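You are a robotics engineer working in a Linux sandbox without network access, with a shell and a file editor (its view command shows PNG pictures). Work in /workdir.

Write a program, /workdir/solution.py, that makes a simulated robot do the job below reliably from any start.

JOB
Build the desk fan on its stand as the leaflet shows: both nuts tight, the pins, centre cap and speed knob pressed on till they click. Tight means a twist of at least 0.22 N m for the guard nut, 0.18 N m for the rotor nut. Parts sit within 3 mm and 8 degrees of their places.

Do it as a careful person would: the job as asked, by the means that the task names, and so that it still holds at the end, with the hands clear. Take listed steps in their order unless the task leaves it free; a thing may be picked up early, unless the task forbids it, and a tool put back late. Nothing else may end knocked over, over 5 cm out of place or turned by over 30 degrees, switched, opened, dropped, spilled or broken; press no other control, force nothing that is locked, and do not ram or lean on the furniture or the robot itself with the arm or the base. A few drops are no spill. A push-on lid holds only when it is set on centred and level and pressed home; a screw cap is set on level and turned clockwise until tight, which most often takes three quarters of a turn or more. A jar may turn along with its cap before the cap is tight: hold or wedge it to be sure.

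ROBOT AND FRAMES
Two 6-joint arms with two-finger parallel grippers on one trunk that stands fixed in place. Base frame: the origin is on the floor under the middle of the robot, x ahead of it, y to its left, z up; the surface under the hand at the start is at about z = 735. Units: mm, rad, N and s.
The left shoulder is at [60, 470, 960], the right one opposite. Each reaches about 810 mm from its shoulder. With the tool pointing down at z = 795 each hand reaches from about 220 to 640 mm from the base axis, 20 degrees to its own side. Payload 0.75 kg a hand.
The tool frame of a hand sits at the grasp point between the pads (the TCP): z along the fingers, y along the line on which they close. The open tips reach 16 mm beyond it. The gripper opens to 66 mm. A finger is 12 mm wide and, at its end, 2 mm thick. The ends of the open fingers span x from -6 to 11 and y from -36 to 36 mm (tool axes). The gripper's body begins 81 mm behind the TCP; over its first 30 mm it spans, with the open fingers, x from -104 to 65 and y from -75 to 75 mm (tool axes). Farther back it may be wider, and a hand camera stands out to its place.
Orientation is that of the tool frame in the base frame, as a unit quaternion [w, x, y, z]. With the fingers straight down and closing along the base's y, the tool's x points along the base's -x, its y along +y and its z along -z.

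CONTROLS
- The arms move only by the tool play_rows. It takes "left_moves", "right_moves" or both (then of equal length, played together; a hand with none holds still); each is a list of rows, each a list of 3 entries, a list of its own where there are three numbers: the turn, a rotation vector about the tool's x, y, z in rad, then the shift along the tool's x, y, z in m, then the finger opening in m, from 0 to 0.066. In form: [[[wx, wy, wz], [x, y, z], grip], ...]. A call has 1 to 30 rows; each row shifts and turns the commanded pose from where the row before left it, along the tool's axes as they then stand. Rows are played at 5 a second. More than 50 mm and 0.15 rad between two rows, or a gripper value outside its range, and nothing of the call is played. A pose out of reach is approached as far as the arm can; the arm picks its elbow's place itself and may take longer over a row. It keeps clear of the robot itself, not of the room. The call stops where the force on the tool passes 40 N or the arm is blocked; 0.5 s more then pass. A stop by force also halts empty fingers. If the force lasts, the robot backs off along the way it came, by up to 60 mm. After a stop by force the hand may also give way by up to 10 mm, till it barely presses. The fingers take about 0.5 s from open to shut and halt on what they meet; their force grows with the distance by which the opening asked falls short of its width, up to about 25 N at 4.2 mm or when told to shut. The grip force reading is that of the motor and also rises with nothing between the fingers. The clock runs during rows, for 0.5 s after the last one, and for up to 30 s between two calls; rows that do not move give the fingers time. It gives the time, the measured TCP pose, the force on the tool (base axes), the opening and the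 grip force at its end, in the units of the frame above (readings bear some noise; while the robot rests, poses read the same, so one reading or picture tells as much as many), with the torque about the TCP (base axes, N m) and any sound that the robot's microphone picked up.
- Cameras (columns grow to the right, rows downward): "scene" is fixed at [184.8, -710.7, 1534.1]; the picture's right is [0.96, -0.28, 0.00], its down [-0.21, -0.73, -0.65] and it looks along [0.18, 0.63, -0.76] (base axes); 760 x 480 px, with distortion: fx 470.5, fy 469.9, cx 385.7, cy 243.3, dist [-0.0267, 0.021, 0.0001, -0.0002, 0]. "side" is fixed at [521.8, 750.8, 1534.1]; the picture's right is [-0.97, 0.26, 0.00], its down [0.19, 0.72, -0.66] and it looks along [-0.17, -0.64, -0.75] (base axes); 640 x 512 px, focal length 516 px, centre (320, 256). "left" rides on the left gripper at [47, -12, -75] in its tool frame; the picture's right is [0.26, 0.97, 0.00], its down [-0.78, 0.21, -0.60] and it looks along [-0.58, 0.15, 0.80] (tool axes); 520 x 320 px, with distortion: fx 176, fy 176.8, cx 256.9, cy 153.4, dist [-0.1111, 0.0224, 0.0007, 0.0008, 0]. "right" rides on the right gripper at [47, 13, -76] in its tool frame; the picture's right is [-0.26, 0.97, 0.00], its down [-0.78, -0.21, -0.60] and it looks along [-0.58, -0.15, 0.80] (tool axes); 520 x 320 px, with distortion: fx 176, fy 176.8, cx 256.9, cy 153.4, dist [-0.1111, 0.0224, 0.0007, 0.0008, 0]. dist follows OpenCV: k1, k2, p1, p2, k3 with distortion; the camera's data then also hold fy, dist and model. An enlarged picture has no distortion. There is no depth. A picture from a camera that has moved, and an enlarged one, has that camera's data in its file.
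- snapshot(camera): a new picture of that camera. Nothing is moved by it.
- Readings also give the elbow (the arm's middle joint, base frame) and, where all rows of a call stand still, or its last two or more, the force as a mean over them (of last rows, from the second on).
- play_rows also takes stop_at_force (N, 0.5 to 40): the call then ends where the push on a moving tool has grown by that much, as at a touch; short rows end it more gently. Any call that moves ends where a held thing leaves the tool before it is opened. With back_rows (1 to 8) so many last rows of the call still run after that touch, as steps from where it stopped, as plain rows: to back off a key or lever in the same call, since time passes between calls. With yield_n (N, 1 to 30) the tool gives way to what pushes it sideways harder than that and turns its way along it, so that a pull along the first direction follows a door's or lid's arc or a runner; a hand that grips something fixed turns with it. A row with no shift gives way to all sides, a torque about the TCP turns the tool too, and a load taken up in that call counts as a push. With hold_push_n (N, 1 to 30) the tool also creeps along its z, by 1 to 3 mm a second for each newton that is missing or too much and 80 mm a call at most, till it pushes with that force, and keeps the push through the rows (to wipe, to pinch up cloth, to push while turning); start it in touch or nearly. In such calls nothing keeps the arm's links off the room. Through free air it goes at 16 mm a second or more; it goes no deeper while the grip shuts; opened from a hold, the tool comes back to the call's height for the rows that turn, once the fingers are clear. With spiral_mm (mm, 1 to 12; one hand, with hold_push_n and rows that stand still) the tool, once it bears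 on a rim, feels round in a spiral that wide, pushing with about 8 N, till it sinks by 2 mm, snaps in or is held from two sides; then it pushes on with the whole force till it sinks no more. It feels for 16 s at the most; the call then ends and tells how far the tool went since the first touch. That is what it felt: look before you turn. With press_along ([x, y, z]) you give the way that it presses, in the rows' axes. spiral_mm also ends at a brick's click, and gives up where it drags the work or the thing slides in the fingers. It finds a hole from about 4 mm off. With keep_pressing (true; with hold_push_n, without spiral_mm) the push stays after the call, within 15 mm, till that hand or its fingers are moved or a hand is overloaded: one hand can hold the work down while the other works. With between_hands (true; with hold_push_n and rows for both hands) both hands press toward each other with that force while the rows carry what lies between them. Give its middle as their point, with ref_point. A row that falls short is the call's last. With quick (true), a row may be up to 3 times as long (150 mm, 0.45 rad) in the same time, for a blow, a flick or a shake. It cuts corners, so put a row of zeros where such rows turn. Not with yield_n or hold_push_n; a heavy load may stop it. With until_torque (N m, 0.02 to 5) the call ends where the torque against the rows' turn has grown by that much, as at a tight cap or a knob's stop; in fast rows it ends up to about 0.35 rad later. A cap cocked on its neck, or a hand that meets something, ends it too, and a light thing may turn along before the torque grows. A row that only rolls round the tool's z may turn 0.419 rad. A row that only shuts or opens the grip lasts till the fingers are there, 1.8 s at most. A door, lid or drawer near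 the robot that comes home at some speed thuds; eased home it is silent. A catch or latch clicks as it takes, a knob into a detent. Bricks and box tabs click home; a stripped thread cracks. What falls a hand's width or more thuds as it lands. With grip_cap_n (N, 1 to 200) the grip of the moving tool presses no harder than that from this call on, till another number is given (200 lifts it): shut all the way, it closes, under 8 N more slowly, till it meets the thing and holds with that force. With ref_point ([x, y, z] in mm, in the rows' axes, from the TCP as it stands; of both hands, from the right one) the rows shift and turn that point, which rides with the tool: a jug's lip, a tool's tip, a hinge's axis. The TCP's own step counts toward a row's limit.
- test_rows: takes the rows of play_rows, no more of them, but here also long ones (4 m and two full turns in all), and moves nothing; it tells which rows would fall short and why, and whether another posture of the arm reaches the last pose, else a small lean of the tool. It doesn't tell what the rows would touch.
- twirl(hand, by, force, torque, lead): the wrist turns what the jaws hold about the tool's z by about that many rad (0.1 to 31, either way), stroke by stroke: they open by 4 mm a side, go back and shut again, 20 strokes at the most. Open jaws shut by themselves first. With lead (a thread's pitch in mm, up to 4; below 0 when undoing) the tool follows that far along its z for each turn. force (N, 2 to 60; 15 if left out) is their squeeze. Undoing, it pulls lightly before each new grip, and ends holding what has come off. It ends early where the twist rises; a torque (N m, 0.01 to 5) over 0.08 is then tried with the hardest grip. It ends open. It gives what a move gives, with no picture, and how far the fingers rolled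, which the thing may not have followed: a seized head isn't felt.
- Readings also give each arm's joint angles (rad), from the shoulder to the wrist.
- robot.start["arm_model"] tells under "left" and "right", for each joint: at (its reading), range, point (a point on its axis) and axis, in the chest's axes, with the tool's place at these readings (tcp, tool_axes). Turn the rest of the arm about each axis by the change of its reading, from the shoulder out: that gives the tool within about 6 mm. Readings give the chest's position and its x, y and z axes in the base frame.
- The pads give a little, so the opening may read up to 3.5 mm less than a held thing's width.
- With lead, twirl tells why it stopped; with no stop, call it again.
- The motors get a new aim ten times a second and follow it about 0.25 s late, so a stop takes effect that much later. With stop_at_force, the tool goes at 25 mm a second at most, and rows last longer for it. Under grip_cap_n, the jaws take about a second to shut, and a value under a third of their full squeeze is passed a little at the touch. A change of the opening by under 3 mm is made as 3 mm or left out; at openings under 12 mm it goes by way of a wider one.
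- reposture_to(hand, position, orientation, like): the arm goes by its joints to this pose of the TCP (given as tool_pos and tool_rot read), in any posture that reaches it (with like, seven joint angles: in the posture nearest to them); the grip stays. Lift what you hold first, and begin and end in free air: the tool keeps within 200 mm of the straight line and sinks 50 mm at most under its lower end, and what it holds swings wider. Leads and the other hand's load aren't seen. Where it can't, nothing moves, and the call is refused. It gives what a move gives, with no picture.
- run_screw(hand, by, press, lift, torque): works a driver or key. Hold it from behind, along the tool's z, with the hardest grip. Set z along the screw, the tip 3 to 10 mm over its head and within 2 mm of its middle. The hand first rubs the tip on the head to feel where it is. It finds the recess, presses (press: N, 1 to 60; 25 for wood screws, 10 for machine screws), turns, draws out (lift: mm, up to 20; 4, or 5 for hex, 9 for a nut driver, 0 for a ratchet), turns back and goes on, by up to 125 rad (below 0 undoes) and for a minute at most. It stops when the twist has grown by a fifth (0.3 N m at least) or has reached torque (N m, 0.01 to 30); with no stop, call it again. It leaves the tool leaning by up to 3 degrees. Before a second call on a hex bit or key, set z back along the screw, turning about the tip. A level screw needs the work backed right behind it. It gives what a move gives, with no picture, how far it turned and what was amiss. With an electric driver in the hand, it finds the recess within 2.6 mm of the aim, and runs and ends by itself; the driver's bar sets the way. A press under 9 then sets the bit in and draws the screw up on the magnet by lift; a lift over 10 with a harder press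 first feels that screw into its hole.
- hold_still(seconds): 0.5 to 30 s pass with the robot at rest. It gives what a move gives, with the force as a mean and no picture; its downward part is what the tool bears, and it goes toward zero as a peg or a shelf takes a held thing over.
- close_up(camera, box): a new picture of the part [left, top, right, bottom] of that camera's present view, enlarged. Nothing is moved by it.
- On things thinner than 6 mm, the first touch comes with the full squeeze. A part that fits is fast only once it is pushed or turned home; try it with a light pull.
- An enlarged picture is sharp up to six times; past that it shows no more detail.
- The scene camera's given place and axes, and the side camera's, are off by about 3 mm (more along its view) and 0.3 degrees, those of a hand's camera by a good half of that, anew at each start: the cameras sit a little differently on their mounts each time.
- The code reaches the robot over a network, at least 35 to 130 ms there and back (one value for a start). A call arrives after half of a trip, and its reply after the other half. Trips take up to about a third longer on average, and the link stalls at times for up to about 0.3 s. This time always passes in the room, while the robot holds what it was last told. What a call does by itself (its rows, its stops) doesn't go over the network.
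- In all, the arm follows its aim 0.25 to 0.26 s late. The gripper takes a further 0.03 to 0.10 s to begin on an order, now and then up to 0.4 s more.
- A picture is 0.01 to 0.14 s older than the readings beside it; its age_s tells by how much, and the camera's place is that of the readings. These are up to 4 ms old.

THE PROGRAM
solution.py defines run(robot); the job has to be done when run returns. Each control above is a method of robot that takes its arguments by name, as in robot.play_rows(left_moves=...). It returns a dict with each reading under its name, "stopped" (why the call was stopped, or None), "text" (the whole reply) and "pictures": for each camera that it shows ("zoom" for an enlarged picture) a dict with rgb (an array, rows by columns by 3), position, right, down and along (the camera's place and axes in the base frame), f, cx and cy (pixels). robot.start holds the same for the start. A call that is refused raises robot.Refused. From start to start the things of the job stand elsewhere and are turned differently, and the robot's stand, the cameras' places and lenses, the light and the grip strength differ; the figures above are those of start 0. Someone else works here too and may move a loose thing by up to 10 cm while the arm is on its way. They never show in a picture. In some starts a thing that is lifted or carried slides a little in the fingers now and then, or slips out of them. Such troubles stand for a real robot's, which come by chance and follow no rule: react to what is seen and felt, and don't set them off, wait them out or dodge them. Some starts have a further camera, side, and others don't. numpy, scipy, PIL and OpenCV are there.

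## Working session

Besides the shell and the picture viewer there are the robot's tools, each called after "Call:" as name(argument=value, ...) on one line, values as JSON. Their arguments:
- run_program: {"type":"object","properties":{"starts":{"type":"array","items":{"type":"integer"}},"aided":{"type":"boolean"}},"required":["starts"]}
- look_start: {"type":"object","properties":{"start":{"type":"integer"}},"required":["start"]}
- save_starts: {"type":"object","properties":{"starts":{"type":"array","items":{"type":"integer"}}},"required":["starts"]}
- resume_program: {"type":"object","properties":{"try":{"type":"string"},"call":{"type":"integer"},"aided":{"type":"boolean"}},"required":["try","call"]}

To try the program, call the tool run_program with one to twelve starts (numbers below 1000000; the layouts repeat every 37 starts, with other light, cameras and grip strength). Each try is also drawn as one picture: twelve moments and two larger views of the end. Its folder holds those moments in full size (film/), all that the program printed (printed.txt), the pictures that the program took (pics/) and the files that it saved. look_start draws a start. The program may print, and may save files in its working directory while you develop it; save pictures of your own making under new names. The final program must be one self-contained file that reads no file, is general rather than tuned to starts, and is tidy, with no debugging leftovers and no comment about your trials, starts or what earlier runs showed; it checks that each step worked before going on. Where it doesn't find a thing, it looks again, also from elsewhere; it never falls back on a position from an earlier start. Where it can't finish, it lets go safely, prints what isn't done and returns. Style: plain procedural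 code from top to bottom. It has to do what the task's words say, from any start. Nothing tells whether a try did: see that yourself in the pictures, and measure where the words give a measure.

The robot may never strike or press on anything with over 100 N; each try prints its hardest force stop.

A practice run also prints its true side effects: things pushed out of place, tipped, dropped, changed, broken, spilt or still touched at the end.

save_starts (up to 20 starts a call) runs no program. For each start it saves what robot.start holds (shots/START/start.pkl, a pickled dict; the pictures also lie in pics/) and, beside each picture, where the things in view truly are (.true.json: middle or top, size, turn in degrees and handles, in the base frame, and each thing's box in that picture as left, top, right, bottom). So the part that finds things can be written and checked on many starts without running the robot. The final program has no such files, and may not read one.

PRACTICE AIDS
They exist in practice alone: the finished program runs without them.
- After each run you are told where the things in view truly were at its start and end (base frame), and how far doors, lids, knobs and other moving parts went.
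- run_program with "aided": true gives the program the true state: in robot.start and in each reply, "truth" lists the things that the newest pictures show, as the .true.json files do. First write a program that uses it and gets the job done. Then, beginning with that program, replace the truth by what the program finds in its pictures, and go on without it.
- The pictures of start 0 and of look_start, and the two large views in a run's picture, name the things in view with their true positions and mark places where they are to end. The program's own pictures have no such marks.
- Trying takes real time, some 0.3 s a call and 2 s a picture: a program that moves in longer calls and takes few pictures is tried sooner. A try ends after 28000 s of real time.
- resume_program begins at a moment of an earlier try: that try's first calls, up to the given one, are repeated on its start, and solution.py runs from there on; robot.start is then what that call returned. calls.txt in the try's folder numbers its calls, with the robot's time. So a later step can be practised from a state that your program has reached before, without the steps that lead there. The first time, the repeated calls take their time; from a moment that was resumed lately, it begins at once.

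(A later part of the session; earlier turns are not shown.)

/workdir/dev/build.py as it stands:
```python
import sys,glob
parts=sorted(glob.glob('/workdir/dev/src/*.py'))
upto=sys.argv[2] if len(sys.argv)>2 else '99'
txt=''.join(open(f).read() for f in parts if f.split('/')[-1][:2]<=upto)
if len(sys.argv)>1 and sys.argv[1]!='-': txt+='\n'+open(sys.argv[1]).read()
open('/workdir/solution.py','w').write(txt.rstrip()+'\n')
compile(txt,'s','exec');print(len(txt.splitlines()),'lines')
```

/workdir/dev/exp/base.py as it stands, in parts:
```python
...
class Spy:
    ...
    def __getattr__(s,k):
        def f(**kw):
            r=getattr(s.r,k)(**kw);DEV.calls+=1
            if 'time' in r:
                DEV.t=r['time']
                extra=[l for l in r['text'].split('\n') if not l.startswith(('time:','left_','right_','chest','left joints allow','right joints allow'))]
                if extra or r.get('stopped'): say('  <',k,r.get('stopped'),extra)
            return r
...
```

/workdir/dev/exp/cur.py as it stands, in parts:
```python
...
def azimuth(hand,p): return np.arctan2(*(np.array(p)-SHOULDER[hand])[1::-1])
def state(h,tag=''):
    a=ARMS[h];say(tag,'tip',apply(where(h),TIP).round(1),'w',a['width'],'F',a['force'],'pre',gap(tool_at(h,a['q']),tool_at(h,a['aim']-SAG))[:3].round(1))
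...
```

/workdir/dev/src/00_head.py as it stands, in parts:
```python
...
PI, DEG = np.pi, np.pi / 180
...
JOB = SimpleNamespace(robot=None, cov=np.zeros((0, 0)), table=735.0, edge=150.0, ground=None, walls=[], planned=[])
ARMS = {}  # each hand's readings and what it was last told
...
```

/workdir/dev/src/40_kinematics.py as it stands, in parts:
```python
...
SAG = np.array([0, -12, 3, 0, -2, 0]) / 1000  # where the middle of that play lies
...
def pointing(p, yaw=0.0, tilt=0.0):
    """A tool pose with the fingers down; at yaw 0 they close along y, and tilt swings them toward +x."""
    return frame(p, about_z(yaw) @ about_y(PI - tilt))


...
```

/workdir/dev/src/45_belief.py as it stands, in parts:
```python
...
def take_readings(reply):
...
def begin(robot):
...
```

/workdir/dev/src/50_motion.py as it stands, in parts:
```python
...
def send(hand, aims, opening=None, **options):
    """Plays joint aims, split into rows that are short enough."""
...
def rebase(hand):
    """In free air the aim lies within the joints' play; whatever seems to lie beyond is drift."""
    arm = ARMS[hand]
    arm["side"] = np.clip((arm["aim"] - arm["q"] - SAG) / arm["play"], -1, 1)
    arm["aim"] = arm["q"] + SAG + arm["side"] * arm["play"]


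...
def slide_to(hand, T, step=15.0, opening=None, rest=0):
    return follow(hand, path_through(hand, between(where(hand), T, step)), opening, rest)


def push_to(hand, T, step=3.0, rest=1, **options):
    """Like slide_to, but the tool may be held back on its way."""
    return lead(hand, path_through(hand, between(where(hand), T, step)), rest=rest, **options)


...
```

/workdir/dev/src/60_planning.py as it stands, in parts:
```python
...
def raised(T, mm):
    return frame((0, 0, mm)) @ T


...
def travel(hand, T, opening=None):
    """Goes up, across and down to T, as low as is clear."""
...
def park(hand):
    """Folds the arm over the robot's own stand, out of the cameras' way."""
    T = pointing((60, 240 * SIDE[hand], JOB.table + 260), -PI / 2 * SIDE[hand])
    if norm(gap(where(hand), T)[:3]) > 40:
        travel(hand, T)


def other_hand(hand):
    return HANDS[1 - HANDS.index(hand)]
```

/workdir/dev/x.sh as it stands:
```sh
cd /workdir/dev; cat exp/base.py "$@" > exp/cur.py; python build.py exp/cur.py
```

```bash
cd /workdir; W=200 dev/G 0 "===== guard nut" 130 | grep -v "CHECKPOINT\|  tip "
```

```text
 232.8 c243 ===== guard nut
 232.8 c243 PLAN guard nut left cost 0.01 True [294.  -2. 833.] tilt [0. 0.]
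 237.9 c244   < play_rows None ['stops so far: 1, the hardest at 40 N']
 239.4 c246   < play_rows None ['stops so far: 1, the hardest at 40 N']
 240.6 c248   < play_rows None ['stops so far: 1, the hardest at 40 N']
 241.3 c249   < play_rows None ['stops so far: 1, the hardest at 40 N']
 242.1 c250   < play_rows None ['stops so far: 1, the hardest at 40 N']
 242.8 c251   < play_rows None ['stops so far: 1, the hardest at 40 N']
 243.6 c252   < play_rows None ['stops so far: 1, the hardest at 40 N']
 245.2 c253   < play_rows None ['stops so far: 1, the hardest at 40 N']
 245.2 c253 grip guard nut 49.0 [-1.28 -0.56 -1.11]
 246.7 c254   < play_rows None ['stops so far: 1, the hardest at 40 N']
 252.2 c256   < play_rows None ['stops so far: 1, the hardest at 40 N']
 255.1 c267   < play_rows None ['stops so far: 1, the hardest at 40 N']
 256.4 c271   < play_rows None ['stops so far: 1, the hardest at 40 N']
 256.4 c271 lined up True guard nut rel [  0.47   0.02 110.99] [   0.4   -0.9 -164.6]
 257.9 c272   < play_rows None ['stops so far: 1, the hardest at 40 N']
 257.9 c272 pushed tip [294.   -2.  847.9] w 49.0 F [ 2.5 -6.6  8.8] pre [-0.1  1.1 -5.3]
 257.9 c272 guard nut rel [ -0.27   0.27 106.74] [   0.2    0.6 -164.9]
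 261.7 c276   < play_rows None ['stops so far: 1, the hardest at 40 N']
 261.7 c276 stroke 0 2.88 False [0.33, -0.09, 0.02] guard nut rel [ -4.33   3.51 106.69] [-1. -1. 30.]
 262.8 c277   < play_rows None ['stops so far: 1, the hardest at 40 N']
 266.2 c278   < play_rows None ['stops so far: 1, the hardest at 40 N']
 266.2 c287 NUT guard nut rel [ -0.19   0.05 106.11] [ 0.1 -0.1 30.7] stand rel [297.31  -6.9  735.14] [ -0.1   0.  161.7]
 268.6 c288   < play_rows None ['stops so far: 1, the hardest at 40 N']
 269.4 c289   < play_rows None ['stops so far: 1, the hardest at 40 N']
 270.1 c290   < play_rows None ['stops so far: 1, the hardest at 40 N']
 270.1 c290 regrip True [-0.37  0.11 -0.01]
 271.5 c291   < play_rows None ['stops so far: 1, the hardest at 40 N']
 278.0 c292   < play_rows None ['stops so far: 1, the hardest at 40 N']
 278.0 c292 stroke 1 5.69 False [0.19, 0.08, 0.03] guard nut rel [  2.11  -0.8  105.88] [-0.2  0.1 64.6]
 279.1 c293   < play_rows None ['stops so far: 1, the hardest at 40 N']
 282.5 c294   < play_rows None ['stops so far: 1, the hardest at 40 N']
 282.5 c303 NUT guard nut rel [  0.06   0.11 104.81] [ 0.1  0.  64.4] stand rel [296.32  -6.33 735.15] [ -0.1   0.  161.2]
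 282.5 c303 regrip True [ 0.29  0.19 -0.17]
 285.9 c304   < play_rows None ['stops so far: 1, the hardest at 40 N']
 292.4 c305   < play_rows None ['stops so far: 1, the hardest at 40 N']
 292.4 c305 stroke 2 5.69 False [0.03, 0.05, 0.04] guard nut rel [  0.44  -1.25 104.55] [-0.1  0.3 98.4]
 293.6 c306   < play_rows None ['stops so far: 1, the hardest at 40 N']
 296.9 c307   < play_rows None ['stops so far: 1, the hardest at 40 N']
 296.9 c316 NUT guard nut rel [ -0.05   0.07 103.52] [ 0.2  0.  97.8] stand rel [296.13  -5.43 735.16] [ -0.1   0.  160.3]
 299.4 c317   < play_rows None ['stops so far: 1, the hardest at 40 N']
 300.1 c318   < play_rows None ['stops so far: 1, the hardest at 40 N']
 300.1 c318 regrip True [ 0.24  0.58 -0.99]
 301.5 c319   < play_rows None ['stops so far: 1, the hardest at 40 N']
 307.9 c320   < play_rows None ['stops so far: 1, the hardest at 40 N']
 307.9 c320 stroke 3 5.68 False [-0.22, -0.27, 0.06] guard nut rel [  0.44   0.48 103.32] [  0.3   0.3 132.3]
 309.0 c321   < play_rows None ['stops so far: 1, the hardest at 40 N']
 312.4 c322   < play_rows None ['stops so far: 1, the hardest at 40 N']
 312.4 c331 NUT guard nut rel [ -0.08   0.13 102.29] [  0.2  -0.  131.7] stand rel [295.85  -5.91 735.17] [ -0.1   0.  160.1]
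 314.8 c332   < play_rows None ['stops so far: 1, the hardest at 40 N']
 315.6 c333   < play_rows None ['stops so far: 1, the hardest at 40 N']
 316.3 c334   < play_rows None ['stops so far: 1, the hardest at 40 N']
 316.3 c334 regrip True [-0.08 -0.47  0.04]
 317.7 c335   < play_rows None ['stops so far: 1, the hardest at 40 N']
 324.2 c336   < play_rows None ['stops so far: 1, the hardest at 40 N']
 324.2 c336 stroke 4 5.69 False [-0.36, -0.11, 0.06] guard nut rel [  0.66  -1.24 102.11] [ -0.2   0.7 165.9]
 325.4 c337   < play_rows None ['stops so far: 1, the hardest at 40 N']
 328.7 c338   < play_rows None ['stops so far: 1, the hardest at 40 N']
 328.7 c347 NUT guard nut rel [ -0.21   0.06 101.1 ] [  0.    0.1 165.6] stand rel [295.81  -4.78 735.17] [ -0.1   0.  159.3]
 331.3 c348   < play_rows None ['stops so far: 1, the hardest at 40 N']
 332.0 c349   < play_rows None ['stops so far: 1, the hardest at 40 N']
 332.8 c350   < play_rows None ['stops so far: 1, the hardest at 40 N']
 332.8 c350 regrip True [-0.25  0.69 -0.92]
 334.1 c351   < play_rows None ['stops so far: 1, the hardest at 40 N']
 340.5 c352   < play_rows None ['stops so far: 1, the hardest at 40 N']
 340.5 c352 stroke 5 5.69 False [0.35, -0.3, 0.03] guard nut rel [  1.18  -1.37 100.81] [  -0.8   -0.6 -160.5]
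 341.7 c353   < play_rows None ['stops so far: 1, the hardest at 40 N']
 345.1 c354   < play_rows None ['stops so far: 1, the hardest at 40 N']
 345.1 c363 NUT guard nut rel [ 0.01  0.08 99.74] [  -0.2   -0.1 -160.5] stand rel [295.5   -3.81 735.18] [ -0.1   0.  158.6]
 347.6 c364   < play_rows None ['stops so far: 1, the hardest at 40 N']
 348.4 c365   < play_rows None ['stops so far: 1, the hardest at 40 N']
 349.1 c366   < play_rows None ['stops so far: 1, the hardest at 40 N']
 349.1 c366 regrip True [ 0.05  0.7  -0.68]
 350.5 c367   < play_rows None ['stops so far: 1, the hardest at 40 N']
 356.8 c368   < play_rows None ['stops so far: 1, the hardest at 40 N']
 356.8 c368 stroke 6 5.68 False [-0.09, 0.42, 0.05] guard nut rel [-0.92 -1.69 98.9 ] [  -0.6   -0.4 -125.7]
 358.0 c369   < play_rows None ['stops so far: 1, the hardest at 40 N']
 361.3 c370   < play_rows None ['stops so far: 1, the hardest at 40 N']
 361.3 c379 NUT guard nut rel [-0.28 -0.03 98.54] [  -0.2   -0.2 -125.8] stand rel [296.85  -2.84 735.18] [ -0.1   0.  156.6]
 363.9 c380   < play_rows None ['stops so far: 1, the hardest at 40 N']
 364.7 c381   < play_rows None ['stops so far: 1, the hardest at 40 N']
 365.4 c382   < play_rows None ['stops so far: 1, the hardest at 40 N']
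 366.2 c383   < play_rows None ['stops so far: 1, the hardest at 40 N']
 366.2 c383 regrip False [-0.09  0.93 -2.17]
 367.5 c384   < play_rows None ['stops so far: 1, the hardest at 40 N']
 371.7 c385   < play_rows stopped in row 14 (left hand): the torque grew by the amount asked; the commanded pose is now the measured one ['stops so far: 1, the hardest at 40 N', 'stopped in row 14 (le
 371.7 c385 stroke 7 2.43 True [0.26, 0.15, -0.11] guard nut rel [-1.21  2.37 98.7 ] [-0.8 -0.7 95. ]
 372.7 c386   < play_rows None ['stops so far: 1, the hardest at 40 N']
 372.7 c386   more 0.01 [-0.02, 0.05, 0.11]
 373.6 c387   < play_rows None ['stops so far: 1, the hardest at 40 N']
 373.6 c387   more 0.038 [-0.14, 0.01, 0.14]
 374.6 c388   < play_rows None ['stops so far: 1, the hardest at 40 N']
 374.6 c388   more 0.028 [-0.19, 0.12, 0.18]
 375.5 c389   < play_rows None ['stops so far: 1, the hardest at 40 N']
 375.5 c389   more 0.034 [-0.21, 0.08, 0.28]
 376.5 c390   < play_rows None ['stops so far: 1, the hardest at 40 N']
 376.5 c390   more 0.039 [-0.17, 0.01, 0.36]
 377.6 c391   < play_rows None ['stops so far: 1, the hardest at 40 N']
 379.6 c392   < play_rows None ['stops so far: 1, the hardest at 40 N']
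 379.6 c401 NUT guard nut rel [-0.4   0.22 98.29] [-0.  -0.2 85.1] stand rel [298.56  -6.5  735.18] [ -0.1   0.  152.8]
 382.4 c405   < play_rows None ['stops so far: 1, the hardest at 40 N']
 383.7 c406   < play_rows None ['stops so far: 1, the hardest at 40 N']
 384.9 c407   < play_rows None ['stops so far: 1, the hardest at 40 N']
 384.9 c416 DONE guard nut rel [-0.4   0.14 98.27] [ 0.2 -0.  85. ]
 384.9 c419 ===== spacer
 384.9 c419 PLAN spacer left cost 0.83 True [298.  -7. 845.] tilt [0. 0.]
 390.9 c420   < play_rows None ['stops so far: 1, the hardest at 40 N']
 392.4 c422   < play_rows None ['stops so far: 1, the hardest at 40 N']
 393.6 c424   < play_rows None ['stops so far: 1, the hardest at 40 N']
 394.4 c425   < play_rows None ['stops so far: 1, the hardest at 40 N']
 395.1 c426   < play_rows None ['stops so far: 1, the hardest at 40 N']
 395.9 c427   < play_rows None ['stops so far: 1, the hardest at 40 N']
 397.4 c428   < play_rows None ['stops so far: 1, the hardest at 40 N']
 397.4 c428 grip spacer 18.2 [-0.41  0.74 -0.49]
 399.0 c429   < play_rows None ['stops so far: 1, the hardest at 40 N']
 403.1 c431   < play_rows None ['stops so far: 1, the hardest at 40 N']
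 406.2 c442   < play_rows None ['stops so far: 1, the hardest at 40 N']
 407.6 c446   < play_rows None ['stops so far: 1, the hardest at 40 N']
 408.3 c447   < play_rows None ['stops so far: 1, the hardest at 40 N']
 408.3 c447 lined up True spacer rel [  0.12   0.02 168.34] [ -0.3  -0.1 119.6]
```

```bash
cd /workdir; sed -i "s/if not l.startswith(('time:',/if not l.startswith(('stop','time:',/" dev/exp/base.py; sed -i 's/-e "  photo"/-e "  photo" -e "None \\[.stops so far[^,]*,[^,]*\\]$" -e CHECKPOINT -e "^ *[0-9.]* c[0-9]*  tip "/' dev/G; W=170 dev/G 0 "===== spacer" 150 | grep -v "regrip True"
```

```text
 384.9 c419 ===== spacer
 384.9 c419 PLAN spacer left cost 0.83 True [298.  -7. 845.] tilt [0. 0.]
 397.4 c428 grip spacer 18.2 [-0.41  0.74 -0.49]
 408.3 c447 lined up True spacer rel [  0.12   0.02 168.34] [ -0.3  -0.1 119.6]
 409.9 c448 pushed tip [299.4  -6.9 904.1] w 18.2 F [  4.6 -10.1   1.3] pre [0.  1.1 2.3]
 409.9 c448 spacer rel [ -0.63   0.46 165.06] [  0.2  -0.2 120.4]
 416.9 c452   < play_rows stopped in row 5 (left hand): it sank and bears again, or is held from two sides; the commanded pose is now the measured one ['the left tool wen
 416.9 c452 spiral tip [299.3  -7.4 849.6] w 17.6 F [-2.1  3.5  0.5] pre [0. 0. 0.]
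 416.9 c452 spacer rel [ -0.79   1.07 110.53] [  2.5  -0.5 120.2]
 422.6 c460 lined up True spacer rel [  0.39   0.41 138.78] [ -0.4  -0.2 120. ]
 424.3 c461 pushed tip [298.2  -5.9 870.1] w 17.6 F [ 0.3 -2.2  2.8] pre [-0.1  1.7 -9.5]
 424.3 c461 spacer rel [  0.85  -0.08 131.37] [  0.1  -0.  119.8]
 426.8 c462 down tip [299.2  -6.8 849.1] w 17.6 F [0.3 0.4 8.7] pre [ -1.2   3.5 -14.1]
 426.8 c462 spacer rel [ -0.48   0.31 110.29] [  0.6  -0.1 120. ]
 429.9 c474 DONE spacer rel [ -0.66   0.46 110.87] [  0.2  -0.1 120.6]
 429.9 c477 ===== hub
 429.9 c477 PLAN hub left cost 0.11 True [298.  -6. 855.] tilt [0. 0.]
 440.5 c484 grip hub 50.9 [-1.48  1.04 -0.24]
 450.8 c503 lined up True hub rel [  0.12   0.07 169.84] [  0.1  -0.4 -89.8]
 452.6 c504 pushed tip [299.5  -6.9 906.1] w 50.9 F [  7.9 -15.2   0.9] pre [-0.3  0.8  4.3]
 452.6 c504 hub rel [ -0.55  -0.12 163.07] [  0.1  -0.  -89.9]
 458.0 c512 lined up True hub rel [  0.13  -0.28 138.16] [ -0.   -0.1 -90.2]
 459.6 c513 pushed tip [298.8  -6.8 872.4] w 50.9 F [ 1.8 -1.6  3.5] pre [ -2.1   1.9 -10.1]
 459.6 c513 hub rel [  0.12   0.1  129.4 ] [ -0.   -0.1 -90.2]
 461.1 c514 down tip [298.7  -7.  864. ] w 50.9 F [ 2.3 -6.  12.9] pre [ -1.7   2.5 -14.6]
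 461.1 c514 hub rel [  0.19   0.36 120.93] [  0.1   0.1 -89.8]
 464.4 c526 DONE hub rel [ -0.01  -0.23 120.89] [  0.1   0.1 -89.7]
 464.4 c529 ===== blade 1
 464.4 c529 PLAN blade 1 right cost 0.66 True [306.   9. 860.] tilt [15. 15.]
 472.7 c532 TROUBLE the blade 1 is not where it was
 483.9 c553 GONE ['blade 1']
 483.9 c563 MISSING []
 483.9 c563 PLAN blade 1 right cost 3.96 True [283.   2. 860.] tilt [47. 47.]
 499.7 c571 grip blade 1 10.4 [ 0.56  0.07 -0.17]
 512.2 c595 lined up True blade 1 rel [ 17.48  -0.24 141.02] [ 0.6 -0.1  0.3]
 514.0 c596 pushed tip [282.3   2.3 891.9] w 10.4 F [ 4.9  3.5 11.6] pre [-0.6 -0.6 -9.3]
 514.0 c596 blade 1 rel [ 17.18  -0.14 136.13] [-0.1 -0.7  0.3]
 515.7 c597 down tip [282.9   2.4 891.7] w 10.4 F [-5.  -9.6 17.6] pre [ -2.5  -0.1 -20.5]
 515.7 c597 blade 1 rel [ 17.11  -0.58 135.85] [-0.3 -1.6 -0.3]
 518.3 c598 pressed tip [282.4   1.7 880.3] w 10.4 F [-0.8 -4.2 10.6] pre [0. 0. 0.]
 518.3 c598 blade 1 rel [ 16.89   0.4  124.54] [ 0.1 -0.7  0.2]
 521.6 c610 DONE blade 1 rel [ 16.4    0.46 124.82] [ 2.   4.  -0.4]
 521.6 c613 ===== blade 2
 521.6 c613 PLAN blade 2 right cost 0.85 True [314. -14. 860.] tilt [0. 0.]
 533.1 c619 grip blade 2 10.4 [-2.03  0.12  0.5 ]
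 547.4 c642 lined up True blade 2 rel [-17.3   -0.53 142.04] [  -2.     1.5 -179.9]
 549.1 c643 pushed tip [314.2 -12.7 889.3] w 10.4 F [3.8 7.9 7.7] pre [-0.1 -1.3  1.5]
 549.1 c643 blade 2 rel [-17.27  -1.54 136.61] [  -2.    -0.2 -179.8]
 550.9 c644 down tip [314.3 -12.9 877.1] w 10.4 F [-0.2  1.  13.5] pre [-0.9 -2.8 -9.2]
 550.9 c644 blade 2 rel [-17.35  -1.25 124.45] [  -1.6    0.7 -179.5]
 554.2 c656 DONE blade 2 rel [-16.88  -0.77 125.35] [   2.9   -1.8 -179.5]
 554.2 c659 ===== blade 3
 554.2 c659 PLAN blade 3 left cost 0.72 True [307.   9. 860.] tilt [15. 15.]
 571.9 c668 grip blade 3 10.4 [-0.78  0.21  0.74]
 590.1 c694 lined up True blade 3 rel [ -0.44 -17.46 141.13] [  0.1   0.6 -89.9]
 591.9 c695 pushed tip [306.3   9.6 882.9] w 10.4 F [ 1.2 -1.5  3.2] pre [-0.7 -0.  -6.5]
 591.9 c695 blade 3 rel [  2.41 -18.45 129.13] [  0.2  -0.2 -89.7]
 593.2 c696 down tip [306.5   8.9 878.5] w 10.4 F [ 1.6  0.2 13. ] pre [ -1.3   0.4 -12.5]
 593.2 c696 blade 3 rel [  1.68 -17.89 124.71] [  0.1   0.4 -89.6]
 596.5 c708 DONE blade 3 rel [ -0.   -16.48 125.33] [  1.8   1.4 -89.9]
 596.5 c711 ===== blade 4
 596.5 c711 PLAN blade 4 right cost 1.58 True [291. -21. 860.] tilt [15. 15.]
 609.2 c718 grip blade 4 10.3 [0.84 0.48 0.63]
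 622.8 c742 lined up True blade 4 rel [ -0.16  16.85 141.25] [ 0.9 -0.2 90.2]
 624.5 c743 pushed tip [291.4 -20.7 891.9] w 10.3 F [-0.5 -1.1 13.5] pre [ -1.3  -2.7 -12.6]
 624.5 c743 blade 4 rel [ -0.23  15.34 138.21] [ 0.3  0.5 90. ]
 629.7 c747   < play_rows stopped in row 5 (right hand): it sank and bears again, or is held from two sides; the commanded pose is now the measured one ['the right tool w
 629.7 c747 spiral tip [292.4 -16.1 878.5] w 10.3 F [ 0.6 -0.6  3.6] pre [0. 0. 0.]
 629.7 c747 blade 4 rel [  0.98  10.79 124.79] [ 0.1  0.7 89.7]
 631.0 c748 down tip [291.6 -18.5 878.8] w 10.3 F [ 5.  11.2 -2. ] pre [-0.5 -4.3  3. ]
 631.0 c748 blade 4 rel [  0.62  13.21 125.09] [ 0.   0.7 90.3]
 634.3 c760 DONE blade 4 rel [ -1.08  16.67 125.3 ] [-1.3  1.7 90.9]
 634.3 c763 ===== cover
 634.3 c763 PLAN cover left cost 0.02 True [300.  -2. 873.] tilt [0. 0.]
 648.6 c772 grip cover 51.5 [-1.3   0.17  0.69]
 662.3 c795 lined up False cover rel [ -0.51   0.03 170.95] [   0.2   -0.1 -165. ]
 664.0 c796 pushed tip [300.1  -2.6 904.5] w 51.5 F [-4.3  7.9 -3.9] pre [-1.1  0.1  1.4]
 664.0 c796 cover rel [  0.08   0.2  162.7 ] [  -0.1    0.1 -165.1]
 666.4 c801 lined up True cover rel [  0.05   0.45 157.08] [   0.6   -0.4 -164.6]
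 668.1 c802 pushed tip [300.5  -3.1 892.6] w 51.5 F [  7.3 -12.9   4.1] pre [-0.5  0.8  2.9]
 668.1 c802 cover rel [ -0.52   0.41 150.86] [  -0.3    0.2 -164.9]
 670.1 c803 down tip [300.7  -3.8 880.6] w 51.5 F [ 0.9 -1.2 10.5] pre [ -1.4   3.1 -13. ]
 670.1 c803 cover rel [ -1.     1.   138.81] [  -0.5    0.3 -164.9]
 673.4 c815 DONE cover rel [ -0.74   0.61 139.32] [   0.2   -0.1 -165.7]
 673.4 c818 ===== rotor nut
 673.4 c818 PLAN rotor nut left cost 0.01 True [300.  -2. 888.] tilt [0. 0.]
 685.6 c824 grip rotor nut 26.8 [-1.22  0.34  0.53]
 696.7 c843 lined up True rotor nut rel [ -0.47   0.06 170.  ] [ -0.5  -0.  149.9]
 698.5 c844 pushed tip [300.7  -3.  907.7] w 26.8 F [  7.5 -10.9   6.1] pre [-1.2  0.8 -1.4]
 698.5 c844 rotor nut rel [ -0.8    0.53 166.36] [  0.3  -0.3 149.9]
 702.3 c848 stroke 0 2.89 False [-0.01, 0.07, 0.01] rotor nut rel [ -4.88   3.31 164.05] [  0.7   0.7 -15.9]
 706.8 c859 NUT rotor nut rel [ -0.48   0.15 161.43] [  0.5   0.5 -16.8] stand rel [302.86  -6.44 735.22] [ -0.1  -0.  152.1]
 712.0 c863 regrip False [-1.23  0.09 -0.17]
 719.7 c865 stroke 1 5.69 False [-0.18, 0.2, 0.09] rotor nut rel [  0.41  -0.23 160.54] [ 1.2  0.  17.1]
 724.4 c876 NUT rotor nut rel [ -0.36   0.04 160.18] [ 0.7  0.2 16.2] stand rel [302.6   -5.77 735.22] [ -0.1  -0.  151.4]
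 729.5 c880 regrip False [0.6  0.68 0.81]
 737.3 c882 stroke 2 5.69 False [-0.03, 0.2, -0.02] rotor nut rel [  0.35   0.6  159.08] [ 1.1 -0.2 50. ]
 741.8 c893 NUT rotor nut rel [ -0.33   0.05 159.07] [ 0.7  0.  49.9] stand rel [302.04  -6.34 735.22] [ -0.1  -0.  150.6]
 752.3 c896 stroke 3 5.68 False [-0.35, 0.03, 0.07] rotor nut rel [  0.44  -0.35 158.05] [ 0.8 -0.3 84.3]
 757.0 c907 NUT rotor nut rel [ -0.29  -0.02 157.9 ] [ 0.5  0.1 84.1] stand rel [301.47  -5.68 735.22] [ -0.1  -0.  150.5]
 767.5 c910 stroke 4 5.68 False [0.02, 0.1, 0.06] rotor nut rel [  1.6   -1.04 157.13] [ -0.1  -0.  118.8]
 772.3 c921 NUT rotor nut rel [ -0.23  -0.07 156.84] [  0.   -0.1 118.3] stand rel [300.59  -4.24 735.22] [ -0.1  -0.  149.8]
 777.5 c925 regrip False [ 0.18  0.01 -0.77]
 785.2 c927 stroke 5 5.69 False [-0.3, -0.27, 0.05] rotor nut rel [  1.53  -0.92 156.5 ] [ -0.3   0.2 152. ]
 789.7 c938 NUT rotor nut rel [ -0.27   0.06 155.56] [  0.1  -0.2 151.7] stand rel [300.06  -2.92 735.22] [ -0.1  -0.  149.3]
 794.9 c942 regrip False [-0.66  0.23 -1.18]
 802.6 c944 stroke 6 5.69 False [-0.24, -0.37, 0.04] rotor nut rel [ -0.38  -1.13 154.71] [  -0.5   -0.6 -174.3]
 807.1 c955 NUT rotor nut rel [ -0.37  -0.01 154.57] [  -0.5    0.2 -173.9] stand rel [300.94  -1.88 735.22] [ -0.1  -0.  148.7]
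 817.2 c959   < play_rows stopped in row 21 (left hand): the torque grew by the amount asked; the commanded pose is now the measured one ['stops so far: 1, the hardest at
 817.2 c959 stroke 7 3.89 True [-0.13, -0.1, -0.23] rotor nut rel [  0.45  -1.53 153.69] [ -0.8  -1.2 -37. ]
 818.2 c960   more -0.008 [-0.11, -0.2, 0.17]
 819.2 c961   more 0.027 [-0.29, -0.24, 0.29]
 822.9 c972 NUT rotor nut rel [ -0.24  -0.16 153.83] [ -0.3  -0.5 -39.8] stand rel [300.77  -0.56 735.22] [ -0.1  -0.  148. ]
 828.5 c987 DONE rotor nut rel [ -0.18   0.13 153.83] [  0.7  -0.2 -38.5]
 828.5 c990 ===== front guard
 828.5 c990 PLAN front guard right cost 0.06 True [301.  -1. 870.] tilt [0. 0.]
 847.2 c1000 grip front guard 42.1 [-0.79 -0.19 -0.02]
 861.6 c1021 lined up True front guard rel [ -0.61  -0.14 141.24] [ -0.3  -0.3 -92. ]
 863.2 c1022 pushed tip [301.    0.3 925.8] w 42.1 F [0.1 0.4 1.5] pre [ -0.7  -1.  -12.1]
 863.2 c1022 front guard rel [  0.41  -1.13 137.1 ] [ -0.1  -0.6 -92. ]
 864.3 c1023 down tip [300.9   0.1 923.4] w 42.1 F [2.4 5.  5.9] pre [ -1.1  -1.2 -10.8]
 864.3 c1023 front guard rel [  0.42  -0.75 134.67] [  0.1  -0.4 -92. ]
 867.6 c1032 DONE front guard rel [  0.42  -0.49 134.3 ] [  0.    0.1 -92.1]
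 867.6 c1035 ===== pin 1
 867.6 c1035 PLAN pin 1 right cost 6.19 False [ 375. -315.  741.] tilt [0. 0.]
 874.7 c1036   < play_rows None ["right hand out of reach, approached as far as the arm can: row 13 (row 13: the arm would meet the robot's body; short by 13.0 mm and 0.0
 876.4 c1038   < play_rows None ["right hand out of reach, approached as far as the arm can: row 5 (row 5: the arm would meet the robot's body; short by 5.0 mm and 0.0 ra
 877.3 c1040   < play_rows None ["right hand out of reach, approached as far as the arm can: row 1 (row 1: the arm would meet the robot's body; short by 6.0 mm and 0.0 ra
 878.1 c1041   < play_rows None ["right hand out of reach, approached as far as the arm can: row 1 (row 1: the arm would meet the robot's body; short by 30.0 mm and 0.035
 878.9 c1042   < play_rows None ["right hand out of reach, approached as far as the arm can: row 1 (row 1: the arm would meet the robot's body; short by 30.0 mm and 0.035
 879.6 c1043   < play_rows None ["right hand out of reach, approached as far as the arm can: row 1 (row 1: the arm would meet the robot's body; short by 28.0 mm and 0.035
 880.4 c1044   < play_rows None ["right hand out of reach, approached as far as the arm can: row 1 (row 1: the arm would meet the robot's body; short by 29.0 mm and 0.035
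 881.9 c1045 grip pin 1 0.0 [  1.27  -0.62 -38.49]
 881.9 c1045 TROUBLE the fingers did not close on the pin 1
 892.2 c1058 GONE []
 892.2 c1058 MISSING []
 892.2 c1058 PLAN pin 1 right cost 6.17 False [ 375. -315.  741.] tilt [0. 0.]
 897.2 c1059   < play_rows stopped in row 9 (right hand): the arm was blocked (arm near the robot's body); the commanded pose is now the measured one ['stops so far: 2, t
 897.2 c1059 TROUBLE the right arm was stopped: stopped in row 9 (right hand): the arm was blocked (arm near the robot's body); the commanded pose is now the measured one
 906.9 c1072 GONE []
 906.9 c1072 MISSING []
 906.9 c1072 PLAN pin 1 right cost 6.17 False [ 375. -315.  741.] tilt [0. 0.]
 911.6 c1073   < play_rows None ["right hand out of reach, approached as far as the arm can: row 6 (row 6: the arm would meet the robot's body; short by 25.0 mm and 0.035
 913.1 c1075   < play_rows None ["right hand out of reach, approached as far as the arm can: row 4 (row 4: the arm would meet the robot's body; short by 4.0 mm and 0.0 ra
 914.0 c1077   < play_rows None ["right hand out of reach, approached as far as the arm can: row 1 (row 1: the arm would meet the robot's body; short by 5.0 mm and 0.0 ra
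 914.9 c1078   < play_rows None ["right hand out of reach, approached as far as the arm can: row 1 (row 1: the arm would meet the robot's body; short by 37.0 mm and 0.07 
 915.6 c1079   < play_rows None ["right hand out of reach, approached as far as the arm can: row 1 (row 1: the arm would meet the robot's body; short by 37.0 mm and 0.07 
```

View /workdir/runs/020_start0/film.png

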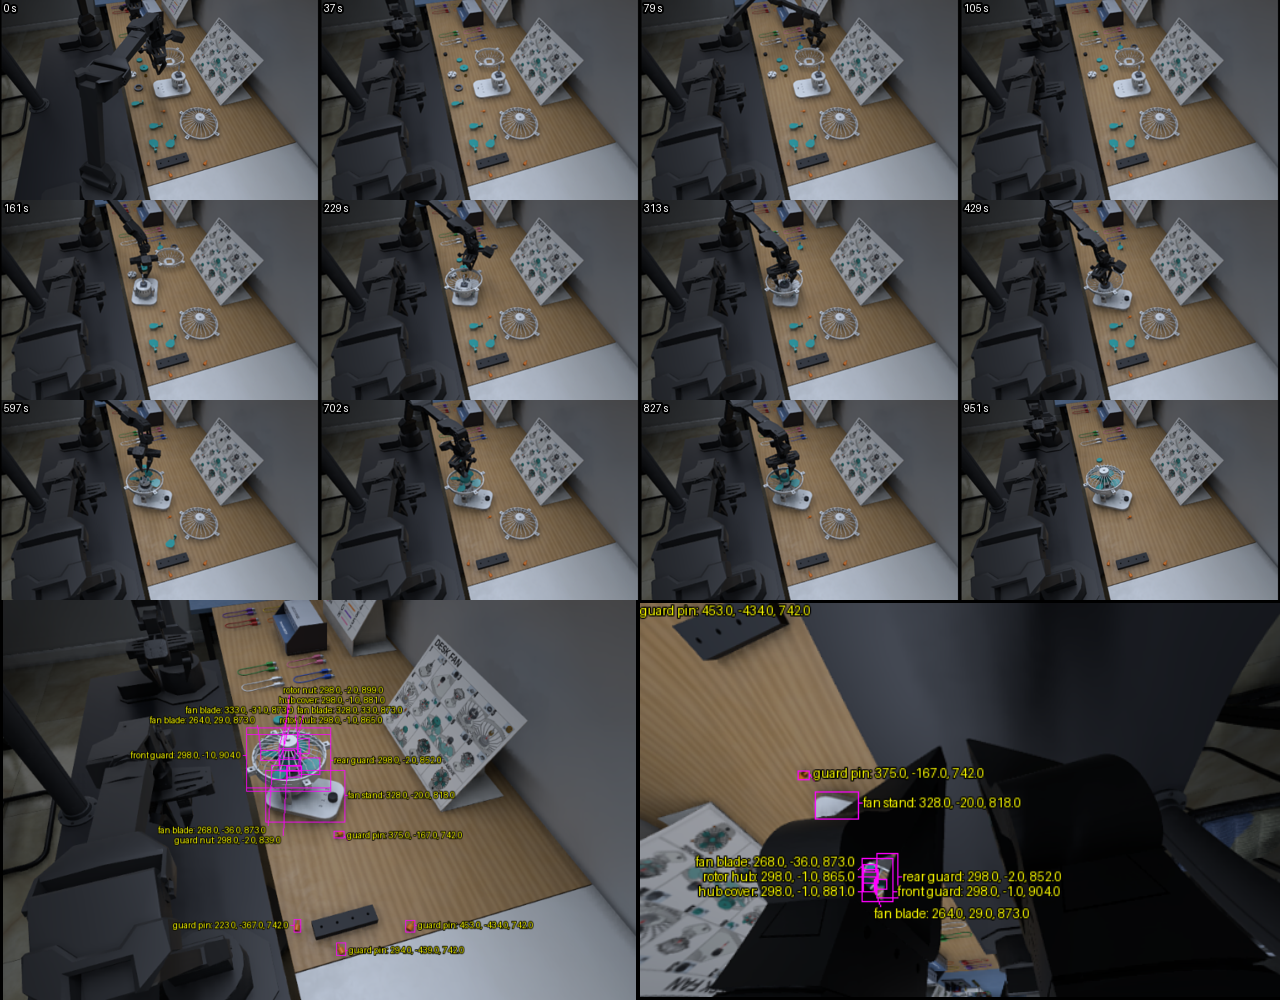

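```bash
cd /workdir; W=150 dev/G 9 "===== knob" 400 | grep -v "regrip\|stroke [0-6]\|more" | cut -c1-140 | awk 'NR<14 || NR>24' | head -90
```

```text
 138.8 c136 ===== knob
 138.8 c136 PLAN knob left cost 1.04 True [371. -66. 755.] tilt [15. 15.]
 147.7 c142 grip knob 25.0 [-0.14  0.26  0.98]
 162.8 c161 lined up False knob rel [  -0.97 -112.93   32.52] [  0.5   0.8 -90. ]
 164.5 c162 pushed tip [372.3 -70.6 769.9] w 25.0 F [  5.5 -10.7   7.1] pre [-0.1  4.9 -3.9]
 164.5 c162 knob rel [   1.07 -116.78   29.02] [ -0.2  -1.  -90.3]
 171.6 c166   < play_rows stopped in row 5 (left hand): it sank and bears again, or is held from two sides; the commanded pose is now the me
 171.6 c166 spiral tip [377.2 -79.  756.8] w 23.3 F [-0.1  1.4  1.7] pre [0. 0. 0.]
 171.6 c166 knob rel [   6.06 -125.48   15.91] [ -0.4  -4.8 -90.6]
 174.2 c167 pressed tip [384.4 -90.  757.3] w 23.3 F [-7.9 13.2 25.2] pre [0. 0. 0.]
 174.2 c167 knob rel [  13.33 -136.91   16.47] [ -1.1  -8.3 -90.8]
 176.7 c169   < play_rows None ["left hand out of reach, approached as far as the arm can: row 1 (row 1: the arm can't take that pose from t
 177.9 c176 DONE knob rel [  11.49 -136.87   16.48] [ -1.1  -7.9 -91. ]
 233.6 c248 rear guard rel [ 0.94 -1.7  93.77] [-0.3 -0.2  0.2]
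 234.6 c249 down tip [287.3   9.7 861.5] w 2.9 F [ 4.6 -8.9 -1.3] pre [-0.9  2.4  4.9]
 234.6 c249 rear guard rel [ 0.02 -2.16 92.57] [-0.3 -0.2  0.2]
 238.7 c258 DONE rear guard rel [ 0.28 -0.32 94.53] [-0.1 -0.   1.8]
 238.7 c261 ===== guard nut
 238.7 c261 PLAN guard nut left cost 0.01 True [373.  37. 833.] tilt [0. 0.]
 251.6 c270 grip guard nut 48.8 [-0.88  1.35 -0.09]
 265.7 c292 lined up True guard nut rel [  0.27   0.34 111.47] [  0.1   0.1 -30. ]
 267.2 c293 pushed tip [373.4  36.4 845.9] w 48.5 F [ 2.7 -4.1 16.5] pre [ -2.5   2.1 -13.4]
 267.2 c293 guard nut rel [  0.28   0.08 106.07] [ -0.   0. -30.]
 276.4 c308 NUT guard nut rel [  0.27  -0.43 106.2 ] [  0.5   0.1 170.7] stand rel [377.78  31.4  735.05] [ 0.1 -0.   2.4]
 292.6 c323 NUT guard nut rel [  0.15  -0.19 104.8 ] [   0.1   -0.1 -154.6] stand rel [379.52  31.55 735.05] [ 0.1 -0.   1.1]
 308.1 c338 NUT guard nut rel [  0.1    0.11 103.39] [   0.1   -0.1 -120.3] stand rel [379.29  33.65 735.05] [ 0.1 -0.  -1.5]
 325.1 c355 NUT guard nut rel [  0.3   -0.08 102.42] [ -0.1  -0.1 -85.5] stand rel [377.66  36.71 735.05] [ 0.  -0.1 -1.5]
 342.4 c372 NUT guard nut rel [  0.63  -0.08 101.09] [ -0.1  -0.1 -50.3] stand rel [375.58  41.76 735.04] [ 0. -0. -1.]
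 358.7 c388 NUT guard nut rel [-0.51  0.95 99.85] [ -0.2  -0.  -15.8] stand rel [371.99  46.79 735.04] [ 0.  -0.1 -1. ]
 375.7 c405 NUT guard nut rel [-0.37  0.96 98.72] [-0.  -0.2 19.2] stand rel [370.51  51.25 735.04] [ 0.  -0.1 -1. ]
 389.4 c410 stroke 7 5.66 False [0.32, -0.04, 0.17] guard nut rel [-0.31  2.7  98.34] [ 0.2 -0.7 55. ]
 394.4 c421 NUT guard nut rel [-0.59  0.85 98.29] [-0.1 -0.1 55.1] stand rel [367.62  55.15 735.04] [ 0.  -0.1 -0.7]
 410.6 c427   < play_rows stopped in row 26 (left hand): the torque grew by the amount asked; the commanded pose is now the measured one ['s
 410.6 c427 stroke 8 4.76 True [-0.22, -0.07, -0.18] guard nut rel [-9.2  -5.2  98.26] [  0.9  -1.2 141.7]
 417.6 c441 NUT guard nut rel [-9.41 -4.68 97.84] [ -0.5  -0.2 136.5] stand rel [367.16  55.06 735.04] [ 0.  -0.1 -0.6]
 423.1 c456 DONE guard nut rel [-9.59 -4.77 97.66] [ -1.    0.5 136.6]
 423.1 c459 ===== spacer
 423.1 c459 PLAN spacer right cost 0.77 True [359.  51. 845.] tilt [15. 15.]
 440.8 c467 grip spacer 17.7 [-0.9  -1.07  0.09]
 454.8 c490 lined up False spacer rel [ -0.5   -0.24 170.54] [-0.1  0.2 -0. ]
 456.6 c491 pushed tip [359.   51.4 900.8] w 17.7 F [0.4 1.  0.1] pre [ 0.3 -0.3 -2.7]
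 456.6 c491 spacer rel [  0.5   -0.59 161.06] [-0.1 -0.1  0.1]
 460.3 c497 lined up True spacer rel [  0.33   0.33 139.03] [-0.2  0.1  0.1]
 462.0 c498 pushed tip [359.6  53.1 876.3] w 17.7 F [4.1 7.4 8.2] pre [-0.8 -2.  -9.3]
 462.0 c498 spacer rel [  0.64   1.56 136.55] [ 0.4 -0.3  0.3]
 468.0 c502   < play_rows stopped in row 5 (right hand): it sank and bears again, or is held from two sides; the commanded pose is now the m
 468.0 c502 spiral tip [360.7  53.5 850.2] w 17.7 F [-1.6 -1.6  1.9] pre [0. 0. 0.]
 468.0 c502 spacer rel [  1.73   2.11 110.45] [ 1.3 -0.9 -0.2]
 469.4 c503 down tip [360.4  53.2 850.3] w 17.7 F [-4.6 -7.6  3.4] pre [ -1.6  -2.4 -10.4]
 469.4 c503 spacer rel [  1.44   1.73 110.48] [ 0.7 -0.4 -0.3]
 472.5 c515 DONE spacer rel [ -0.1   -0.02 110.38] [-0.4 -0.6 -0.3]
 472.5 c518 ===== hub
 472.5 c518 PLAN hub left cost 0.03 True [359.  52. 855.] tilt [0. 0.]
 490.1 c529 grip hub 50.9 [1.53 0.82 1.54]
 502.3 c550 lined up True hub rel [ -0.34  -0.29 169.15] [-0.2  0.3  0.1]
 504.1 c551 pushed tip [357.7  52.7 906.2] w 50.9 F [-0.4  1.3  6.1] pre [ -1.5   1.8 -13.5]
 504.1 c551 hub rel [  0.09  -0.78 164.64] [-0.2 -0.1 -0. ]
 511.1 c561 lined up False hub rel [ -1.27   0.33 138.62] [0.3 0.1 0. ]
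 512.9 c562 pushed tip [357.3  53.1 877.7] w 50.9 F [-1.8  1.4  9.8] pre [ -0.3   3.3 -16.1]
 512.9 c562 hub rel [ -0.44  -0.71 136.12] [ 0.   0.1 -0.4]
 529.8 c566   < play_rows None ['the left tool went since the first touch: [-1.0, 2.4, -1.1]']
 529.8 c566 spiral tip [356.5  55.5 876.5] w 50.9 F [-5.7  7.1  8.2] pre [0. 0. 0.]
 529.8 c566 hub rel [ -1.25   1.6  134.91] [-0.7 -0.5 -0.7]
 531.8 c567 down tip [359.   53.6 875.9] w 50.9 F [-9.8 13.1 33. ] pre [ -0.4  -0.8 -23.4]
 531.8 c567 hub rel [  1.35  -0.25 134.31] [-0.8 -0.5 -0.2]
 534.4 c568 pressed tip [357.5  54.3 875.3] w 50.9 F [-6.5  9.  10.8] pre [0. 0. 0.]
 534.4 c568 hub rel [ -0.29   0.59 133.69] [0.6 0.5 0.1]
 538.5 c580 DONE hub rel [ -0.45  -0.63 136.12] [ 1.2  0.6 -1.5]
 538.5 c583 ===== blade 1
 538.5 c583 PLAN blade 1 right cost 0.66 True [356.  37. 874.] tilt [15. 16.]
 552.2 c590 grip blade 1 10.3 [ 0.26 -1.27 -0.61]
 565.8 c616 lined up True blade 1 rel [ -0.7  -17.24 155.26] [  0.7   1.3 -91.7]
 567.4 c617 pushed tip [359.4  41.5 908. ] w 10.3 F [ 1.4  0.8 13.1] pre [ -3.   -4.4 -15.5]
 567.4 c617 blade 1 rel [  1.61 -13.47 153.52] [  1.7   1.6 -91.5]
 582.2 c621   < play_rows stopped in row 5 (right hand): it sank and bears again, or is held from two sides; the commanded pose is now the m
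 582.2 c621 spiral tip [359.7  40.5 892.3] w 10.3 F [2.7 4.6 4.2] pre [0. 0. 0.]
 582.2 c621 blade 1 rel [  1.81 -14.41 137.87] [  1.6   1.9 -93. ]
 583.6 c622 down tip [358.3  37.9 892.2] w 10.3 F [-5.1 -9.2  0.9] pre [-1.8  0.3 -6.4]
 583.6 c622 blade 1 rel [  0.5  -17.42 137.71] [  0.8   1.3 -91.8]
 586.7 c634 DONE blade 1 rel [  0.85 -17.26 136.88] [  0.8   1.4 -91.8]
 586.7 c637 ===== blade 2
 586.7 c637 PLAN blade 2 left cost 0.27 True [358.  71. 875.] tilt [0. 1.]
 600.4 c646 grip blade 2 10.3 [-1.49 -0.26  0.24]
 615.6 c673 lined up False blade 2 rel [  0.1   16.34 155.72] [ 1.6 -0.6 88.4]
 617.1 c674 pushed tip [358.2  70.2 897.9] w 10.3 F [ 1.7 -1.5  3.5] pre [-2.6  1.2 -2.1]
 617.1 c674 blade 2 rel [  0.78  15.52 145.33] [ 1.2 -0.6 88.2]
 618.5 c675 down tip [358.7  70.7 890.2] w 10.3 F [ 3.4 -4.  16.6] pre [-3.   1.8 -9.1]
 618.5 c675 blade 2 rel [  1.22  15.98 137.53] [ 1.1 -0.6 88.3]
 622.6 c687 DONE blade 2 rel [  1.98  15.54 138.53] [ 0.8 -0.7 88.2]
 622.6 c690 ===== blade 3
```

```bash
cd /workdir/dev
cat > exp/e11.py <<'E'
def main(robot):
    begin(robot);D=[];rnd=np.random.default_rng(1)
    for h,p,tilt in (('right',(310,-105),0),('left',(400,370),0)):
        a=ARMS[h];park(other_hand(h));T=pointing((*p,735+16+30),azimuth(h,(*p,0)),tilt*DEG);travel(h,raised(T,100),0);slide_to(h,T)
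        def rec(r,tag): D.append(dict(h=h,tag=tag,q=a['q'].copy(),aim=a['aim'].copy(),W=np.r_[r[h+'_force'],r[h+'_torque']]))
        for k in range(25): rec(send(h,[a['aim']+rnd.standard_normal(6)*0.006]*(1+k%3)),'free')
        for k in range(5): rec(send(h,[a['aim']]*2),'still')
        rebase(h);slide_to(h,raised(T,-15));r=push_to(h,raised(T,-45));base=a['aim'].copy();rec(r,'first')
        for k in range(30): rec(send(h,[base+rnd.standard_normal(6)*[0.008,0.012,0.012,0.03,0.02,0.02]]*2),'touch')
        slide_to(h,raised(T,-20));rebase(h)
        for f in (5,12,20):
            r=JOB.robot.play_rows(**{h+'_moves':[[[0,0,0],[0,0,0],0]]*10},hold_push_n=f);take_readings(r);rec(r,'push%d'%f);state(h,'push')
            r=send(h,[a['aim']]*3);rec(r,'after');state(h,'after');r=send(h,[a['aim']]*3);state(h,'after')
            resync=a.update(aim=a['q']+SAG,side=np.zeros(6));slide_to(h,raised(T,-10));slide_to(h,raised(T,-20))
        slide_to(h,raised(T,100))
    pickle.dump(D,open('k.pkl','wb'))
E
./x.sh exp/e11.py
```

```text
1852 lines
```

Call:
run_program(starts=[0], aided=true)

```text
start 0: the program ran to its end; ended at 182 s after 164 calls; force stops 4, the hardest at 47 N; side effects: none; picture: runs/021_start0/film.png
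truly, at the start (base frame, mm): fan stand middle [450.0, 25.0, 818.0], turned -94.0 degrees; rear guard middle [512.0, 266.0, 757.0], turned -5.0 degrees; brass spacer middle [333.0, 172.0, 740.0], turned -119.0 degrees; rotor hub middle [255.0, 195.0, 744.0], turned -121.0 degrees; fan blade middle [299.0, -197.0, 748.0], turned 170.0 degrees; fan blade middle [242.0, -32.0, 748.0], turned 174.0 degrees; fan blade middle [267.0, -298.0, 748.0], turned 94.0 degrees; fan blade middle [345.0, -300.0, 748.0], turned -135.0 degrees; hub cover middle [338.0, 239.0, 742.0], turned 80.0 degrees; front guard middle [502.0, -240.0, 768.0], turned 81.0 degrees; guard nut middle [270.0, 80.0, 741.0], turned -67.0 degrees; rotor nut middle [401.0, 478.0, 745.0], turned -86.0 degrees; guard pin middle [356.0, -120.0, 742.0], turned -12.0 degrees; guard pin middle [294.0, -439.0, 742.0], turned -80.0 degrees; guard pin middle [223.0, -367.0, 742.0], turned -114.0 degrees; guard pin middle [453.0, -434.0, 742.0], turned -142.0 degrees
truly, at the end (base frame, mm): fan stand middle [450.0, 25.0, 818.0], turned -94.0 degrees; rear guard middle [517.0, 340.0, 757.0], turned -2.0 degrees; brass spacer middle [333.0, 172.0, 740.0], turned -119.0 degrees; rotor hub middle [255.0, 195.0, 744.0], turned -121.0 degrees; fan blade middle [299.0, -197.0, 748.0], turned 170.0 degrees; fan blade middle [242.0, -32.0, 748.0], turned 174.0 degrees; fan blade middle [267.0, -298.0, 748.0], turned 94.0 degrees; fan blade middle [345.0, -300.0, 748.0], turned -135.0 degrees; hub cover middle [338.0, 239.0, 742.0], turned 80.0 degrees; front guard middle [502.0, -240.0, 768.0], turned 81.0 degrees; guard nut middle [270.0, 80.0, 741.0], turned -67.0 degrees; rotor nut middle [401.0, 478.0, 745.0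], turned -86.0 degrees; guard pin middle [356.0, -120.0, 742.0], turned -12.0 degrees; guard pin middle [294.0, -439.0, 742.0], turned -80.0 degrees; guard pin middle [223.0, -367.0, 742.0], turned -114.0 degrees; guard pin middle [453.0, -434.0, 742.0], turned -142.0 degrees
```

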